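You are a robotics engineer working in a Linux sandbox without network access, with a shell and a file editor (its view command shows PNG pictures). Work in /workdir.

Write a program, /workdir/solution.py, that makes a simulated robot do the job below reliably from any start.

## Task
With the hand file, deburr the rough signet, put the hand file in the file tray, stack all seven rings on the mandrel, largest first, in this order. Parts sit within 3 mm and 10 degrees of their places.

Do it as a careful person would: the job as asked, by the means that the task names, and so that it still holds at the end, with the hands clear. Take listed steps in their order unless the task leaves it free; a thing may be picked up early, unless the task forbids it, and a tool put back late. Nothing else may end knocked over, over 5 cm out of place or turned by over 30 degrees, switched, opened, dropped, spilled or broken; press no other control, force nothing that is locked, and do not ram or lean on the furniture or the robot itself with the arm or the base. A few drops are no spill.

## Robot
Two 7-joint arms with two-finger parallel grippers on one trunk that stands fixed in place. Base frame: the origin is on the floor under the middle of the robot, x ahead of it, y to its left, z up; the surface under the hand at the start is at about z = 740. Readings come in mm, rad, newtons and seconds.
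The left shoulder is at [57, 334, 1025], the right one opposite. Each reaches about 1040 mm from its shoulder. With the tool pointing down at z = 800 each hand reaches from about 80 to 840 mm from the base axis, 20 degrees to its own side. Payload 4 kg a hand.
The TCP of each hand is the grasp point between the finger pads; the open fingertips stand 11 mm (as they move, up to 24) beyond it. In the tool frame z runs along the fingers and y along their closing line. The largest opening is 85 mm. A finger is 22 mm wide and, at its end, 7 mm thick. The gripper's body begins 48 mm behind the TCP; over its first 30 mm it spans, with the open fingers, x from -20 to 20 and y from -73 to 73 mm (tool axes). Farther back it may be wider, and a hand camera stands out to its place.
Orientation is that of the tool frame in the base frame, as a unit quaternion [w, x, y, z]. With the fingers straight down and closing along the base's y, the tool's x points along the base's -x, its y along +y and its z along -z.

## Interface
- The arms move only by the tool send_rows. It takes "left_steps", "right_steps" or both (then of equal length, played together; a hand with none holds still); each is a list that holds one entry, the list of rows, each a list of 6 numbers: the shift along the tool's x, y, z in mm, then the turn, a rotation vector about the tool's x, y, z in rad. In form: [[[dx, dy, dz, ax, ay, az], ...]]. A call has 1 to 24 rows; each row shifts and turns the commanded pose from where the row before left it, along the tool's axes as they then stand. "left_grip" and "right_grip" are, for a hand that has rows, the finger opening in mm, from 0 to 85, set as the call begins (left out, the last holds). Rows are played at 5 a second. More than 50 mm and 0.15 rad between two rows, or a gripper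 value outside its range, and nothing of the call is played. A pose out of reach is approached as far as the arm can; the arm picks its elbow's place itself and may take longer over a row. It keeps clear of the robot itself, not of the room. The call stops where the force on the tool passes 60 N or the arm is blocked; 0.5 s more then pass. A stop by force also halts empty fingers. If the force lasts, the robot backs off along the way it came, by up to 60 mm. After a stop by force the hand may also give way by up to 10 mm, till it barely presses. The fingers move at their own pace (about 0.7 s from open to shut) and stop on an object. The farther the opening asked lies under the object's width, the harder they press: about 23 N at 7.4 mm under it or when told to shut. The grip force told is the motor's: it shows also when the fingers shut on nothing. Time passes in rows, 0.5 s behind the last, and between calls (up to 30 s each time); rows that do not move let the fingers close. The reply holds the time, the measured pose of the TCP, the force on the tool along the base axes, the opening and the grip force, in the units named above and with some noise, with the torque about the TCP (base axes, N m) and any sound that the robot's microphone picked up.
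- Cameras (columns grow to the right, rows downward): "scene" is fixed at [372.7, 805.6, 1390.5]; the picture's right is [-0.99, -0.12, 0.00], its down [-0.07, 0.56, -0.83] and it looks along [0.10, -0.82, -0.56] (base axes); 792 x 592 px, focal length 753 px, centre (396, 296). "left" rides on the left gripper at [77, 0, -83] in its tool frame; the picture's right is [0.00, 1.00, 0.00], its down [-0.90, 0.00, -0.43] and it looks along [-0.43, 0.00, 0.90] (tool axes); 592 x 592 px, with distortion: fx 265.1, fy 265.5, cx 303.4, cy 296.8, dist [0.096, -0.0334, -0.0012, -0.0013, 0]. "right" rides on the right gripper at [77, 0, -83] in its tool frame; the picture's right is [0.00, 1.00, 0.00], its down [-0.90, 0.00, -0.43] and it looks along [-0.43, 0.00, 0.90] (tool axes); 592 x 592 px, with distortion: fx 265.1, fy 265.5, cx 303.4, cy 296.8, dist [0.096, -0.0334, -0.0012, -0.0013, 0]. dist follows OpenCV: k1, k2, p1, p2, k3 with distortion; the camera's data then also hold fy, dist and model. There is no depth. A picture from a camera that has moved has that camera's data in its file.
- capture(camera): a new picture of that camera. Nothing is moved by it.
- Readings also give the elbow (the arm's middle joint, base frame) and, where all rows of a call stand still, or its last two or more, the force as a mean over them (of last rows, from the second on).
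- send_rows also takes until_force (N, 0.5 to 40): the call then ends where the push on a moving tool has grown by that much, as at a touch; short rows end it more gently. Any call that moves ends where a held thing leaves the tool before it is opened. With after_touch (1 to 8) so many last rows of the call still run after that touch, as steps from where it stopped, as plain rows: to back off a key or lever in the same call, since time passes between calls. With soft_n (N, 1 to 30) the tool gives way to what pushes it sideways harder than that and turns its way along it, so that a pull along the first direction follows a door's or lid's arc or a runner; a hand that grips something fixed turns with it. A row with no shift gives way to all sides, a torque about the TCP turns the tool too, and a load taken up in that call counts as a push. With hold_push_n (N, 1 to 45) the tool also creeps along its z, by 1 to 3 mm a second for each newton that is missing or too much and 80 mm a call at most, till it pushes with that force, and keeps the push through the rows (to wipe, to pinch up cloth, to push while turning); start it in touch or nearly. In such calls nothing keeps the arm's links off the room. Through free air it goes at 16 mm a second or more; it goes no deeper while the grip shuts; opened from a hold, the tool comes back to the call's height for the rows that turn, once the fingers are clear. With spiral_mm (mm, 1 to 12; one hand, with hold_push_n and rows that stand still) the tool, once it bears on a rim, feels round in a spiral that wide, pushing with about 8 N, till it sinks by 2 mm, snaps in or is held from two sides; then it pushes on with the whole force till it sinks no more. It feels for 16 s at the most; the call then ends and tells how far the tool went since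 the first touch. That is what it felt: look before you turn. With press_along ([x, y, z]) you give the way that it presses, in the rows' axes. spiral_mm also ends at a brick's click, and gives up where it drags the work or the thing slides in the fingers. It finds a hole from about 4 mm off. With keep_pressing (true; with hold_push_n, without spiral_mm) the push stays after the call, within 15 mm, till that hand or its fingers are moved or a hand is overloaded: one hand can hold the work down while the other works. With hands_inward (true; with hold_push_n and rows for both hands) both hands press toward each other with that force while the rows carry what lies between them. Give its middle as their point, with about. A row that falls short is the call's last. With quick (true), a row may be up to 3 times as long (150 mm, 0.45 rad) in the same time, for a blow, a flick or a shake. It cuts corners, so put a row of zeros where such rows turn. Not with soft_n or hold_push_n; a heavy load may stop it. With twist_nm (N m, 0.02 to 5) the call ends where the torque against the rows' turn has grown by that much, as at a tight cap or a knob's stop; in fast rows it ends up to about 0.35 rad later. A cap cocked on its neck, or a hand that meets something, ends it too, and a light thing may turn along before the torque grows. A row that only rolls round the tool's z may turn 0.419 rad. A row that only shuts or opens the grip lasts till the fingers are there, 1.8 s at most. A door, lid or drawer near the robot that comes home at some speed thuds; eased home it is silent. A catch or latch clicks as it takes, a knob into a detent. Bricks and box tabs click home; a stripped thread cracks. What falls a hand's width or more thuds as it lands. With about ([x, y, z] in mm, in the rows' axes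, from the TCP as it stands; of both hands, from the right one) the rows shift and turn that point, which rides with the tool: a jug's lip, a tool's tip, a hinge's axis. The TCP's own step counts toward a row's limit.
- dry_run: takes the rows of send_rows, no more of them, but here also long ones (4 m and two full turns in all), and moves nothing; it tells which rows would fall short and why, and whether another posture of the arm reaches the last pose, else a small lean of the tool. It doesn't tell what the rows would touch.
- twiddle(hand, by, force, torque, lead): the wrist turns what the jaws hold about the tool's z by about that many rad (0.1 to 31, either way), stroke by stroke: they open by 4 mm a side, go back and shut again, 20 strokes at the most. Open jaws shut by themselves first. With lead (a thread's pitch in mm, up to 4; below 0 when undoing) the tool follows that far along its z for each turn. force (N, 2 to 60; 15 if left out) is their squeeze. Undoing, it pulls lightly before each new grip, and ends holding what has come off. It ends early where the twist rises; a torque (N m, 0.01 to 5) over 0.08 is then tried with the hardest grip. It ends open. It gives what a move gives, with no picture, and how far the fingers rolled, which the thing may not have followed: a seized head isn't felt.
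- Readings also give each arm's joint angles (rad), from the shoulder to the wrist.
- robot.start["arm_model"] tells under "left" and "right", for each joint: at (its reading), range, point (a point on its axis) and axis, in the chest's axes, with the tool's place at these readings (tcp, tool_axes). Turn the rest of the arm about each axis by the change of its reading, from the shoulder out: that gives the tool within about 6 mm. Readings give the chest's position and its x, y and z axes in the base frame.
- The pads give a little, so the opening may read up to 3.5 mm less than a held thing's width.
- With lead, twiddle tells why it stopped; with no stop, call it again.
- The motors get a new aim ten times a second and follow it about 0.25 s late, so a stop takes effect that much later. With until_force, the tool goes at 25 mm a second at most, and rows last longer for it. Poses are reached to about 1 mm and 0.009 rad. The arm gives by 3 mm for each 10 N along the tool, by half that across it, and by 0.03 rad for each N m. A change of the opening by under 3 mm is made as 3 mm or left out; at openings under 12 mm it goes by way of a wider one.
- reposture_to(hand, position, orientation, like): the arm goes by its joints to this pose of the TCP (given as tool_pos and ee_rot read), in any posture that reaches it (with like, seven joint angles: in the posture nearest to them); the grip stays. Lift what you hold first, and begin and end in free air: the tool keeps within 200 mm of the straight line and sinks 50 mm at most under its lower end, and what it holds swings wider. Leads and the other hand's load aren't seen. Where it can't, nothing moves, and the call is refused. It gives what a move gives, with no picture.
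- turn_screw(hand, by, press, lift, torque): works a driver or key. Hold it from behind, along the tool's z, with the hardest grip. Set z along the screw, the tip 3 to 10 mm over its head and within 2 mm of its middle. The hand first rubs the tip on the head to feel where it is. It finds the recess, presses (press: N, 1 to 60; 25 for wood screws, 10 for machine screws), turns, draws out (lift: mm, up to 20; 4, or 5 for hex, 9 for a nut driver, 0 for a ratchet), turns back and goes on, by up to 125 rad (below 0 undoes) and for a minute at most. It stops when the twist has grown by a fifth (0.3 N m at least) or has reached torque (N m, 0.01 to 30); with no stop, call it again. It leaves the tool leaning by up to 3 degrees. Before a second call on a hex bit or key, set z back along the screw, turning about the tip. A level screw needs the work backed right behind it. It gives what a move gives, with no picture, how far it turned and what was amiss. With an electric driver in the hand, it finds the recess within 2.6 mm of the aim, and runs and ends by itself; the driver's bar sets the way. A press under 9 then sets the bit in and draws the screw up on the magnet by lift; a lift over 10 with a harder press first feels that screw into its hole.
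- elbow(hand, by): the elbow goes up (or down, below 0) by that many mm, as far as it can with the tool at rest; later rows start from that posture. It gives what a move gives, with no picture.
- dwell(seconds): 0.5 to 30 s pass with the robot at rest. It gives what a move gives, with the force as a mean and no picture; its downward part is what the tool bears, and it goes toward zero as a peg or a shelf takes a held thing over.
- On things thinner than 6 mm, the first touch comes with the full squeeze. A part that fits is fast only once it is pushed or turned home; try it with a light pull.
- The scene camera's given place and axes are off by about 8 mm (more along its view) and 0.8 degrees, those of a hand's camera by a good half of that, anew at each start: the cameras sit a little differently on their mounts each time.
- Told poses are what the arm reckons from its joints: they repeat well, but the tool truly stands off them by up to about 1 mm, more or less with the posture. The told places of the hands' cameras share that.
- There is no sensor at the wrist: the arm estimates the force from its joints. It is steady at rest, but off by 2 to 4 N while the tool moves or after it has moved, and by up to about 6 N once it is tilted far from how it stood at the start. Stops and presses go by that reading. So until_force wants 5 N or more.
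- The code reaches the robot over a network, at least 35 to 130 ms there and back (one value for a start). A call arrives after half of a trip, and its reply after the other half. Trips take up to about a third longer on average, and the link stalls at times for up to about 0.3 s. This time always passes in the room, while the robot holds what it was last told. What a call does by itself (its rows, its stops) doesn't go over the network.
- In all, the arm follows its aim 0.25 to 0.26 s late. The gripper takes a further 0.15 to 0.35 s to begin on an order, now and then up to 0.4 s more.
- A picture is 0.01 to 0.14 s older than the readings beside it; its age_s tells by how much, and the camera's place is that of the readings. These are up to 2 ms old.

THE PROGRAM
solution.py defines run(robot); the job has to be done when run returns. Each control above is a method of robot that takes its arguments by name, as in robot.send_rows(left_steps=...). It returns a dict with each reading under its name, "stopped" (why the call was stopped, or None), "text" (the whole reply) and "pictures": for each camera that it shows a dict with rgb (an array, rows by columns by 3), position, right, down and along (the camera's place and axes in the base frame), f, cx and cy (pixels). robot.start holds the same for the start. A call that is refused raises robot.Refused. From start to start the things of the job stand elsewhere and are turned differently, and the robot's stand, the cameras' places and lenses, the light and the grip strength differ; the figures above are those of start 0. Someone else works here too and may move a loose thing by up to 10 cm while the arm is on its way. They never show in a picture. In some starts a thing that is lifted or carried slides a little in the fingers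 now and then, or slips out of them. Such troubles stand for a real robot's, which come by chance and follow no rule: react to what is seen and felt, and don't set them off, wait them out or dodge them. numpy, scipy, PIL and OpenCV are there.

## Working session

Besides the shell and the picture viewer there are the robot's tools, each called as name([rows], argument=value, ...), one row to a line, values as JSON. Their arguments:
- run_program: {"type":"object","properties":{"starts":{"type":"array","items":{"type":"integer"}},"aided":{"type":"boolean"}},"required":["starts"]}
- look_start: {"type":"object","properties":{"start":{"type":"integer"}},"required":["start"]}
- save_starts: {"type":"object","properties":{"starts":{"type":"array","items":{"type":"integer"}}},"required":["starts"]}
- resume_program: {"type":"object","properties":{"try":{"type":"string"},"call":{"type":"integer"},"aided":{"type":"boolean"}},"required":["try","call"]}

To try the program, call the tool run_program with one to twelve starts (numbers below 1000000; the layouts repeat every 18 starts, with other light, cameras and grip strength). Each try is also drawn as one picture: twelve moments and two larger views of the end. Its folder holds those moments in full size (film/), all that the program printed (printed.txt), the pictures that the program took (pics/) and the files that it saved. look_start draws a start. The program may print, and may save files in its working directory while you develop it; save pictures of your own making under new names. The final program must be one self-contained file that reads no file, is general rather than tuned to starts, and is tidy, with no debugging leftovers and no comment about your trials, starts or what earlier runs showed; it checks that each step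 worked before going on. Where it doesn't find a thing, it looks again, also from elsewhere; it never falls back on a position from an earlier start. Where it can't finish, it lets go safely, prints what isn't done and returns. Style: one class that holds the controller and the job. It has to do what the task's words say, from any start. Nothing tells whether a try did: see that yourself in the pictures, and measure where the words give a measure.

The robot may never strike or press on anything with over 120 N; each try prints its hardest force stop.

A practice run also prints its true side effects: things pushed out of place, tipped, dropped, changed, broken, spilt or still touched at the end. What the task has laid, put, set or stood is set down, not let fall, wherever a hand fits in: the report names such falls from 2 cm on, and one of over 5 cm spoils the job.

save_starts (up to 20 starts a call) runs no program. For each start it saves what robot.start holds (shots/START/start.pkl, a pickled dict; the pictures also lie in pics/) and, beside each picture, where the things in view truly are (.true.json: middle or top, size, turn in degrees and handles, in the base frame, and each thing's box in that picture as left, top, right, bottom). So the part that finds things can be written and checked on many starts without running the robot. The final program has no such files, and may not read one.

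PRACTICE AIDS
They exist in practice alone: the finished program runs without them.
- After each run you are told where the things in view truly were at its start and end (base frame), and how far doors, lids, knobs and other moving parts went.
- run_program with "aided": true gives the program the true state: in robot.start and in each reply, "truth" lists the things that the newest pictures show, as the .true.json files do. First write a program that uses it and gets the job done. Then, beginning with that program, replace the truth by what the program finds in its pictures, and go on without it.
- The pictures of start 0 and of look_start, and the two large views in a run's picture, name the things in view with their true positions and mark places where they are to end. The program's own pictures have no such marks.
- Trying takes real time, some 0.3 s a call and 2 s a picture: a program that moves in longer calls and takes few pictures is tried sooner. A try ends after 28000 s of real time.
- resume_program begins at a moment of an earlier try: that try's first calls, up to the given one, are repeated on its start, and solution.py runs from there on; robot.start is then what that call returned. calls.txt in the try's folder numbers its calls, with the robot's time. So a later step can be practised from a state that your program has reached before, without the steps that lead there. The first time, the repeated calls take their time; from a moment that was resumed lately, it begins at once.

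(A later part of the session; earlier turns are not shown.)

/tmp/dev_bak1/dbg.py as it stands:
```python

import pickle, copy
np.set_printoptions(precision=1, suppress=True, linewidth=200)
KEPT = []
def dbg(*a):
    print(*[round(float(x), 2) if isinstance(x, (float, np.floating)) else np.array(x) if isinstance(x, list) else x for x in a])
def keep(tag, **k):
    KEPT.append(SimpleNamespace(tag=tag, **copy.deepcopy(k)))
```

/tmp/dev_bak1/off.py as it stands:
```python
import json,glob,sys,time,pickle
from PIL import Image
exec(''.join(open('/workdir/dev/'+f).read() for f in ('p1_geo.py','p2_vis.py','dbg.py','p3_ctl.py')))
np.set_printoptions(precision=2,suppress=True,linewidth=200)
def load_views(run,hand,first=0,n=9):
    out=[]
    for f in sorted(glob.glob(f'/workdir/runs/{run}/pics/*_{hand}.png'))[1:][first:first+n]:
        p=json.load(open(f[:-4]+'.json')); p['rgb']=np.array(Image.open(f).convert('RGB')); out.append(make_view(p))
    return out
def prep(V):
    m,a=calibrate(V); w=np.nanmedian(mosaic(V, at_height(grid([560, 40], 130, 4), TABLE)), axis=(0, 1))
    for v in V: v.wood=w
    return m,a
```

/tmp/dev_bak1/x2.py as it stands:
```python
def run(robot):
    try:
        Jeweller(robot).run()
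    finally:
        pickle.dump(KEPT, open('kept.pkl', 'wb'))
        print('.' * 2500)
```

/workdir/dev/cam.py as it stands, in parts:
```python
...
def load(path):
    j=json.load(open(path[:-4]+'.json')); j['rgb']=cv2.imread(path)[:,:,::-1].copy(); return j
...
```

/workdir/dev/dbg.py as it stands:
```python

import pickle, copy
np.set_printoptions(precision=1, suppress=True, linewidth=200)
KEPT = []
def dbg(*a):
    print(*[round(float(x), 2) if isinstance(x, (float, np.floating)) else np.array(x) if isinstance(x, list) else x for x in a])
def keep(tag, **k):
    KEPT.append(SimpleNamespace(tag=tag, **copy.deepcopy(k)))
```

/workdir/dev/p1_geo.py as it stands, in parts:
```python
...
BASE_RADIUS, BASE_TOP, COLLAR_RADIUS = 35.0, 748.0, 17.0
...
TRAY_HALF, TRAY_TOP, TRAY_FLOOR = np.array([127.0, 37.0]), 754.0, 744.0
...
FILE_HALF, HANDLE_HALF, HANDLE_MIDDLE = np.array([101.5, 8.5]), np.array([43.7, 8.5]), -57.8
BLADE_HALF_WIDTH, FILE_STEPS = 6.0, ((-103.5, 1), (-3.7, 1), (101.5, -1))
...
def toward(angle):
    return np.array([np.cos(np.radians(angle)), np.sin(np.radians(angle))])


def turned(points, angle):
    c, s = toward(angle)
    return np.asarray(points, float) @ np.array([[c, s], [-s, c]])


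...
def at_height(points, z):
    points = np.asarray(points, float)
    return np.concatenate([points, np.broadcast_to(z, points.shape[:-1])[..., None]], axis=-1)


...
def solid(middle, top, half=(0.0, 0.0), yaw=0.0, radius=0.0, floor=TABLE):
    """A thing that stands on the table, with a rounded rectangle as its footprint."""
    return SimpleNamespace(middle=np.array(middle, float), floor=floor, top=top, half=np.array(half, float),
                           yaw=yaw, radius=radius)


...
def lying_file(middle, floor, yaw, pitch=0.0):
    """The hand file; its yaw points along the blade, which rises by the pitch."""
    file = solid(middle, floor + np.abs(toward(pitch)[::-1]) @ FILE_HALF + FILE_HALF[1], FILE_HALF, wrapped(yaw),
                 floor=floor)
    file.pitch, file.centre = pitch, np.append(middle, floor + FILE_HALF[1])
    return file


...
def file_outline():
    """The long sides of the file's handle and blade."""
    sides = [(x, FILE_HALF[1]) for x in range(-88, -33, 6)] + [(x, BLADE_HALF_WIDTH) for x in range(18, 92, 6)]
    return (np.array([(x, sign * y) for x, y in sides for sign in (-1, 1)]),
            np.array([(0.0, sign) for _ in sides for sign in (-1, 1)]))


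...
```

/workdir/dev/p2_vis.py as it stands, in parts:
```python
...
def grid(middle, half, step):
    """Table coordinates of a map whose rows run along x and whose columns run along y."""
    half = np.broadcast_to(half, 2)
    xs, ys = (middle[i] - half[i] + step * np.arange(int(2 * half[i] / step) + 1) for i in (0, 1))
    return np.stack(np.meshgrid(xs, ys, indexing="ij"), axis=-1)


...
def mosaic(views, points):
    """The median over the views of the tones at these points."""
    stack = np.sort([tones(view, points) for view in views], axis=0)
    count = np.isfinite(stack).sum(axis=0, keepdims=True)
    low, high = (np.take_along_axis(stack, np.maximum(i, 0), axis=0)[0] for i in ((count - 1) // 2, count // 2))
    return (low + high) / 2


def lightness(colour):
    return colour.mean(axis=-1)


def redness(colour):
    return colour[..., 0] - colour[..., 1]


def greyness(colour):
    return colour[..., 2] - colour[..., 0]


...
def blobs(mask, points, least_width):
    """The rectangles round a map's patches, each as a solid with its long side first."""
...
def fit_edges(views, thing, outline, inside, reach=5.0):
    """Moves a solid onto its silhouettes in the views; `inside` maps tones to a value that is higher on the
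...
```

View /tmp/a.png

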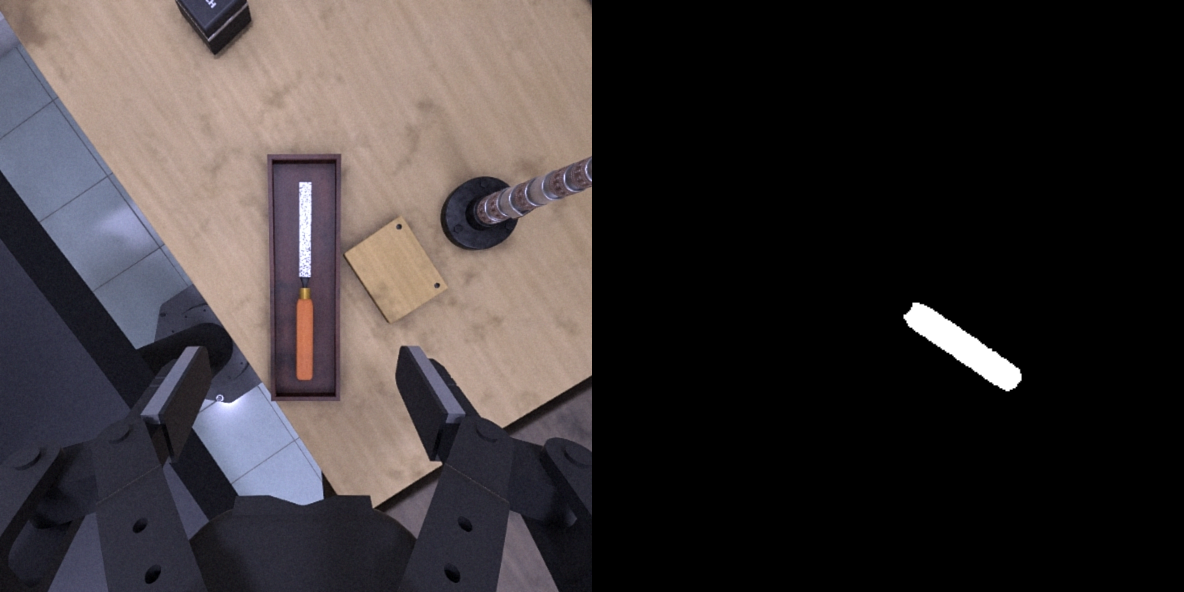

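```bash
cd /workdir && cat > dev/t45.py <<'EOF'
exec(open('/workdir/dev/off.py').read())
old_fit=fit_file
def new_fit(views, file):
    outline, slope = file_outline(), np.tan(np.radians(file.pitch))
    tone = lightness if file.floor == TRAY_FLOOR else file_tone
    heights, bulges = file.centre[2] + slope * outline[0][:, 0], np.where(outline[0][:, 0] < 0, 2.7, 1.0)
    axis = solid(file.middle, heights + bulges, yaw=file.yaw, floor=heights - bulges)
    share = fit_edges(views, axis, outline, tone, 7.0)
    def colours(points):
        return mosaic(views, at_height(axis.middle + turned(points, axis.yaw), file.centre[2] + slope * points[..., 0]))
    slides, score, errors = np.arange(-SL, SL+.1, 0.25), 0.0, []
    for place, rise in (FILE_STEPS[::2] if tone is lightness else FILE_STEPS):
        before, after = tone(colours((place + slides + np.array([[-1.2], [1.2]]))[..., None] * [1.0, 0.0]))
        score = score + np.nan_to_num(np.tanh(rise * (after - before) / SC))
    slide = slides[score.argmax()]
    for end, _ in FILE_STEPS[::2]:
        line = np.exp(colours(grid([end + slide, 0.0], [6.0, 3.0], 0.5))).mean(axis=1)
        after, change = line[-6:].mean(axis=0), line[:6].mean(axis=0) - line[-6:].mean(axis=0)
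        errors.append(12.5 * (((line - after) @ change).mean() / (change @ change + 1e-6) - 0.5))
    if np.abs(errors).max() < 3: slide += np.mean(errors)
    return lying_file(axis.middle + slide * toward(axis.yaw), file.floor, axis.yaw, file.pitch), share, errors, slide
SL,SC=15,0.6
for run in sorted(glob.glob('/workdir/runs/0[23]*_start*')):
    try: K=[k for k in pickle.load(open(run+'/kept.pkl','rb')) if k.tag=='stow']
    except Exception as e: continue
    for k in K:
        if not hasattr(k,'tray') or k.tray is None: continue
        points=grid(k.tray.middle,200.,1.); colour=mosaic(k.views,at_height(points,BASE_TOP))
        orange = (redness(colour) > 0.22) & (greyness(colour) < -0.3) & (lightness(colour) > -1.5)
        B=[b for b in blobs(orange, points, 7) if (np.abs(b.half - HANDLE_HALF) < [14, 7]).all()]
        G=[lying_file(b.middle - HANDLE_MIDDLE * toward(y), TRAY_FLOOR, y) for b in B for y in (b.yaw,b.yaw+180)]
        if not G: print(run[14:],'no blob'); continue
        O=sorted([old_fit(k.views,g) for g in G],key=lambda f:-f[1]); N=sorted([new_fit(k.views,g) for g in G],key=lambda f:-f[1]); o,n=O[0],N[0]
        d=turned(n[0].middle-o[0].middle,-n[0].yaw)
        if np.abs(d).max()>0.45 or o[1]<0.7 or n[1]<0.8 or N[1][1]>0.5 or abs(n[3])>3: print(run[14:],f'old {o[1]:.2f} new {n[1]:.2f}/{N[1][1]:.2f} diff',d,'err',np.array(n[2]),f'slide {n[3]:.1f}',B[0].half,'rel',turned(n[0].middle-k.tray.middle,-n[0].yaw))
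        else: print('.',end='')
EOF
python dev/t45.py
```

```text
027_start4 old 0.62 new 1.00/0.43 diff [-0.09  0.08] err [1.03 0.34] slide 3.2 [45.67 10.01] rel [-11.36   1.21]
.028_start17 old 1.00 new 0.83/0.52 diff [-0.02  0.13] err [-0.12  0.52] slide 3.4 [44.  9.] rel [-1.76  1.23]
028_start4 old 0.63 new 1.00/0.43 diff [-0.02 -0.05] err [0.27 0.19] slide 3.5 [44.87 10.04] rel [8.83 0.52]
028_start4 old 0.61 new 1.00/0.43 diff [-0.08  0.21] err [-0.    0.27] slide 3.4 [45.24 10.12] rel [1.41 1.12]
028_start4 old 0.59 new 1.00/0.43 diff [-0.04  0.05] err [-0.02  0.33] slide 3.4 [45.35 10.15] rel [0.26 0.59]
029_start0 old 0.98 new 1.00/0.43 diff [-0.02 -0.06] err [-0.31  0.45] slide 3.1 [44.  9.] rel [3.86 0.97]
029_start0 old 1.00 new 0.78/0.43 diff [-0.02  0.25] err [-0.1   0.63] slide 3.3 [44.  9.] rel [-0.94  1.41]
029_start11 old 0.80 new 0.83/0.43 diff [-0.07  0.1 ] err [-1.08  0.43] slide 3.4 [45.  9.] rel [-7.77 -1.49]
029_start11 old 0.61 new 0.83/0.52 diff [-0.06  0.18] err [-0.29  0.52] slide 3.1 [44.   9.5] rel [ 4.92 -0.29]
029_start11 old 0.72 new 0.80/0.43 diff [-0.06 -0.15] err [-0.61  0.2 ] slide 3.0 [44.   9.5] rel [2.85 0.36]
029_start11 old 0.70 new 0.83/0.50 diff [-0.08  0.22] err [-0.61  0.35] slide 3.1 [44.   9.5] rel [ 2.92 -0.5 ]
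029_start11 old 0.72 new 0.78/0.43 diff [-0.06  0.27] err [-0.26  0.44] slide 3.3 [44.   9.5] rel [2.14 0.03]
.029_start15 old 0.96 new 1.00/0.45 diff [-0.22 -0.01] err [-0.38  0.46] slide 3.8 [44.5  9.5] rel [-13.9    1.83]
.029_start15 old 0.65 new 1.00/0.48 diff [-0.19 -0.05] err [-0.61  0.65] slide 3.0 [44.5 10. ] rel [-4.68 -0.16]
029_start15 old 0.54 new 1.00/0.43 diff [-0.03  0.  ] err [-0.9   0.36] slide 3.2 [44.5  9.5] rel [-1.47  0.61]
031_start1 old 0.87 new 1.00/0.50 diff [-0.03 -0.03] err [0.28 0.28] slide 3.0 [44.   9.5] rel [ 4.83 -0.57]
031_start1 old 0.50 new 0.98/0.43 diff [-0.01  0.2 ] err [-0.72  0.68] slide 4.0 [45. 10.] rel [-0.22 -0.73]
031_start1 old 0.93 new 0.89/0.43 diff [-0.06  0.09] err [-0.16  0.49] slide 3.4 [43.5  9.5] rel [-0.29 -1.54]
031_start12 old 0.67 new 1.00/0.43 diff [ 0.08 -0.1 ] err [ 0.85 -0.06] slide 2.4 [44.27  9.96] rel [16.56  0.25]
031_start12 old 0.87 new 1.00/0.43 diff [-0.17  0.09] err [0.68 0.61] slide 3.1 [44.75 10.12] rel [0.07 0.7 ]
031_start12 old 0.52 new 0.96/0.43 diff [-0.06 -0.06] err [0.62 0.73] slide 3.2 [45.21 10.66] rel [-0.39  1.14]
031_start2 old 1.00 new 0.80/0.43 diff [-0.07 -0.23] err [-0.5   0.68] slide 3.6 [44.  9.] rel [ 0.39 -0.02]
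031_start3 old 0.63 new 1.00/0.46 diff [0.1  0.03] err [ 0.15 -0.45] slide 2.8 [44.89  9.83] rel [17.67 -1.73]
031_start3 old 0.57 new 1.00/0.46 diff [-0.05 -0.07] err [-0.21  0.33] slide 3.8 [44.46  9.77] rel [ 0.13 -0.39]
031_start3 old 0.61 new 1.00/0.48 diff [-0.12 -0.03] err [-0.01  0.27] slide 3.6 [44.78  9.76] rel [ 0.26 -0.67]
031_start5 old 0.85 new 1.00/0.54 diff [ 0.02 -0.1 ] err [0.07 0.29] slide 3.7 [44.   9.5] rel [3.48 0.38]
031_start5 old 0.98 new 0.98/0.46 diff [-0.13  0.13] err [-0.22  0.47] slide 4.1 [45. 10.] rel [-0.06  1.23]
031_start5 old 0.98 new 1.00/0.43 diff [-0.11  0.15] err [-0.27  0.48] slide 3.6 [45. 10.] rel [-0.59  0.69]
031_start6 old 0.80 new 1.00/0.43 diff [-0.03  0.17] err [ 0.1  -0.16] slide 3.2 [44.39  9.68] rel [19.97  1.57]
031_start6 old 0.80 new 1.00/0.52 diff [-0.04 -0.3 ] err [0.45 0.65] slide 4.1 [44.54  9.91] rel [0.98 0.45]
031_start6 old 0.65 new 1.00/0.46 diff [-0.09 -0.18] err [-0.19  0.33] slide 3.6 [44.96  9.84] rel [ 0.65 -0.15]
031_start6 old 0.70 new 1.00/0.46 diff [-0.07 -0.28] err [-0.23  0.32] slide 3.5 [45.04  9.81] rel [ 0.7  -0.18]
...032_start2 old 1.00 new 1.00/0.43 diff [-0.26 -0.07] err [-1.19  0.77] slide 3.3 [44.5  9.5] rel [-20.41   0.69]
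032_start2 old 1.00 new 0.98/0.43 diff [-15.65  -0.03] err [6.97 7.4 ] slide -12.5 [43.5  9. ] rel [-15.2    0.49]
032_start2 old 1.00 new 0.85/0.39 diff [-15.18   0.02] err [ 4.5  22.69] slide -12.0 [43.5  9. ] rel [-14.7    0.57]
035_start0 old 1.00 new 1.00/0.43 diff [-0. -0.] err [-0.52  0.17] slide 3.3 [44.  9.] rel [0.12 1.66]
035_start0 old 0.98 new 1.00/0.43 diff [-15.45   0.06] err [-27.     6.23] slide -12.0 [44.   8.5] rel [-15.2    1.59]
.035_start0 old 0.70 new 1.00/0.43 diff [-15.3   -0.07] err [-19.15  11.19] slide -11.8 [44.   9.5] rel [-15.95   1.23]
035_start16 old 0.63 new 0.98/0.57 diff [0.02 0.01] err [-0.65  0.09] slide 3.0 [44.09  9.71] rel [-3.6   0.47]
035_start16 old 0.61 new 0.93/0.48 diff [0.01 0.21] err [-0.3   0.22] slide 3.0 [44.43  9.49] rel [0.18 0.57]
035_start16 old 0.65 new 0.91/0.50 diff [-0.07  0.04] err [-0.13  0.3 ] slide 2.8 [44.31  9.58] rel [0.17 0.27]
035_start2 old 1.00 new 0.98/0.43 diff [-15.46  -0.09] err [10.23 12.52] slide -12.0 [44.   8.5] rel [-15.2    1.38]
035_start2 old 0.98 new 0.76/0.43 diff [-15.35   0.21] err [ 9.79 17.82] slide -12.0 [43.08  9.44] rel [-15.19   1.08]
..035_start5 old 0.98 new 0.80/0.43 diff [-14.94  -0.24] err [13.05  5.01] slide -12.0 [43.5  9.5] rel [-14.69  -0.99]
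035_start5 old 0.98 new 1.00/0.46 diff [-15.01  -0.06] err [14.55  6.96] slide -12.2 [44.  9.] rel [-14.45  -0.74]
.035_start5 old 1.00 new 0.96/0.43 diff [-14.96  -0.04] err [15.73  4.5 ] slide -12.8 [44.  9.] rel [-14.95  -0.92]
.035_start7 old 1.00 new 0.98/0.43 diff [ 0.03 -0.01] err [-0.9   1.05] slide 4.6 [44.5  8.5] rel [-12.13  -0.21]
035_start7 old 0.91 new 0.91/0.43 diff [-14.82   0.01] err [16.09 27.72] slide -12.2 [44.   9.5] rel [-15.45  -0.28]
.035_start7 old 1.00 new 0.78/0.43 diff [-0.05 -0.27] err [-0.61  1.09] slide 2.7 [44.   8.5] rel [-0.46 -0.98]
035_start8 old 0.48 new 0.70/0.46 diff [-0.01  0.29] err [-0.93  0.56] slide 3.1 [44.5  9. ] rel [-2.64 -0.31]
035_start8 old 0.48 new 0.78/0.50 diff [-0.   -0.12] err [-0.76  0.46] slide 2.8 [44.   9.5] rel [ 0.65 -1.59]
035_start8 old 0.37 new 0.80/0.48 diff [-0.01  0.2 ] err [-1.01  0.12] slide 2.6 [44.5  9.5] rel [ 0.86 -1.44]
036_start0 old 0.98 new 0.96/0.43 diff [-0.25  0.09] err [-0.48  0.68] slide 3.4 [44.5  9. ] rel [-9.35  0.93]
.036_start0 old 0.98 new 0.96/0.43 diff [-15.6  -0.1] err [ 9.62 10.23] slide -12.0 [44.  9.] rel [-14.2    1.13]
036_start0 old 1.00 new 0.78/0.43 diff [-0.01  0.26] err [-0.36  0.46] slide 3.3 [44.  9.] rel [1.1  1.44]
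.037_start100 old 0.89 new 1.00/0.48 diff [-0.07  0.1 ] err [-0.56  0.3 ] slide 4.1 [45.  9.] rel [-9.08  0.24]
..037_start100 old 1.00 new 1.00/0.46 diff [-0.03  0.06] err [-0.4   0.33] slide 3.2 [44.   9.5] rel [-0.98  0.13]
037_start103 old 0.98 new 0.78/0.43 diff [-0.08 -0.08] err [-0.21  0.27] slide 2.8 [44.  9.] rel [-1.42  0.1 ]
037_start103 old 0.91 new 0.78/0.43 diff [-0.05  0.37] err [-0.45  0.54] slide 3.0 [44.  9.] rel [-2.16  0.48]
.037_start104 old 0.48 new 0.80/0.43 diff [-0.08  0.21] err [-0.54  0.6 ] slide 3.5 [45.   9.5] rel [-7.66 -0.53]
037_start104 old 1.00 new 1.00/0.43 diff [-0.1   0.07] err [-0.18  0.59] slide 4.0 [44.5 10. ] rel [ 0.26 -0.92]
037_start104 old 0.65 new 0.87/0.43 diff [-0.03 -0.19] err [-0.34  0.18] slide 3.2 [44.5  9.5] rel [-0.52 -1.91]
.037_start107 old 0.85 new 1.00/0.50 diff [-0.05  0.17] err [-0.28  0.64] slide 3.2 [44.   9.5] rel [0.97 1.18]
037_start107 old 0.76 new 1.00/0.43 diff [-0.06 -0.34] err [-0.26  0.73] slide 3.7 [45.   9.5] rel [-0.47  0.74]
037_start107 old 0.89 new 1.00/0.46 diff [-0.09 -0.01] err [-0.39  0.48] slide 3.0 [44.  9.] rel [-2.16  0.77]
..037_start108 old 0.63 new 0.96/0.43 diff [-14.96  -0.15] err [-14.85   6.83] slide -12.5 [43.5  9.5] rel [-15.2   -0.19]
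037_start109 old 0.80 new 1.00/0.48 diff [-0.09  0.  ] err [-0.18  0.7 ] slide 3.8 [44.5  9.5] rel [-18.93  -1.77]
037_start109 old 0.83 new 1.00/0.43 diff [-11.46   0.06] err [-0.09  0.07] slide 3.5 [44.5  9.5] rel [-0.21 -0.96]
037_start109 old 0.87 new 1.00/0.52 diff [-0.14  0.2 ] err [-0.7   0.02] slide 2.9 [44.5  9.5] rel [-10.79  -1.04]
037_start109 old 0.83 new 1.00/0.46 diff [0.09 0.23] err [-0.05  0.08] slide 3.8 [44.   9.5] rel [0.57 0.09]
037_start109 old 0.52 new 1.00/0.43 diff [0.07 0.07] err [-0.2   0.28] slide 2.8 [44.5  9. ] rel [ 0.09 -0.67]
037_start111 old 0.76 new 0.98/0.46 diff [-0.02 -0.17] err [-0.21  0.19] slide 3.5 [44.54  9.61] rel [ 0.59 -2.05]
037_start111 old 0.67 new 1.00/0.43 diff [-0.05 -0.09] err [0.11 0.22] slide 3.4 [44.58  9.6 ] rel [-0.45 -1.82]
037_start111 old 0.80 new 1.00/0.43 diff [-0.   -0.04] err [-0.08  0.64] slide 3.3 [44.74  9.54] rel [-0.43 -1.59]
037_start114 old 0.33 new 1.00/0.48 diff [ 0.04 -0.11] err [0.45 0.55] slide 3.2 [44.39  9.36] rel [-1.07  0.44]
037_start114 old 0.00 new 1.00/0.46 diff [-0.01  0.03] err [-0.23  0.32] slide 3.5 [44.62  9.47] rel [-0.51 -0.11]
037_start114 old 0.78 new 0.98/0.48 diff [ 0.18 -0.01] err [-0.39  0.96] slide 3.8 [45.21  9.98] rel [ 1.67 -0.01]
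```

```bash
cd /workdir && ls && wc -l dev/p*.py && cat dev/mk.sh && cat dev/x2.py && cat dev/dbg.py
```

```text
__pycache__
dev
pics
runs
shots
solution.py
start0
  188 dev/p1_geo.py
  449 dev/p2_vis.py
  911 dev/p3_ctl.py
   40 dev/plan_test.py
 1588 total
cd /workdir/dev; cat p1_geo.py p2_vis.py dbg.py p3_ctl.py $1 > ../solution.py; python -m pyflakes ../solution.py 2>/dev/null; python -m py_compile ../solution.py


class Counted:
    def __init__(self, robot):
        self.robot, self.calls, self.start, self.Refused = robot, 0, robot.start, robot.Refused
    def __getattr__(self, name):
        def call(**k):
            self.calls += 1
            return getattr(self.robot, name)(**k)
        return call

class Dev(Jeweller):
    def look(self, hand):
        r = self.robot.capture(camera=hand)
        view = make_view(r["pictures"][hand], self.offset[hand]); remount(view, self.mount[hand]); view.wood = self.wood[hand]
        hold = self.load['right']; Dev.truth = r.get('truth') or []
        for t in r.get("truth") or []:
            if t['name'] == 'hand file' and 'centre' in t and hasattr(hold, 'along'):
                place, axes = self.frame('right'); dbg('   DRIFT', turned((np.array(t['centre']) - place - axes @ hold.point)[:2], -t['yaw']))
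            if t['name'] == 'rough signet' and 'centre' in t and t['tilt'] != getattr(Dev, 'tilt', 0):
                Dev.tilt = t['tilt']; dbg('   SIGNET', t['centre'], t['tilt'], t['yaw'])
        return view
    def step(self):
        state = {k: v for k, v in vars(self).items() if k not in ('robot', 'reading', 'first_views', 'stow_file')}
        if self.first_views and 'first' not in STATES: STATES['first'] = self.first_views
        STATES[self.robot.calls] = (None, copy.deepcopy(state))
        dbg('-- call', self.robot.calls, 't', self.reading['t'])
        super().step()

STATES = {}
RESUME = None
def run(robot):
    j = Dev(Counted(robot))
    if RESUME:
        S = pickle.load(open(f'/workdir/runs/{RESUME[0]}/states.pkl', 'rb'))
        vars(j).update(S[RESUME[1]][1]); j.robot.calls = RESUME[1]; j.first_views = S.get('first')
        if 'burr_shows' in vars(j): j.strokes_wanted = 72
        if 'left_tool_pos' not in j.reading: j.reading = j.robot.dwell(seconds=0.5)
    try:
        j.run()
    finally:
        for t in getattr(Dev, 'truth', []):
            if 'centre' in t and t['name'] in ('hand file', 'file tray', 'rough signet', 'filigree ring', 'plain band'): print('END', t['name'], t['centre'], t['tilt'], t['yaw'], t['size'][0], sep='|')
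        pickle.dump(KEPT, open('kept.pkl', 'wb')); pickle.dump(STATES, open('states.pkl', 'wb'))
        print('.' * 2500)

import pickle, copy
np.set_printoptions(precision=1, suppress=True, linewidth=200)
KEPT = []
def dbg(*a):
    print(*[round(float(x), 2) if isinstance(x, (float, np.floating)) else np.array(x) if isinstance(x, list) else x for x in a])
def keep(tag, **k):
    KEPT.append(SimpleNamespace(tag=tag, **copy.deepcopy(k)))
```

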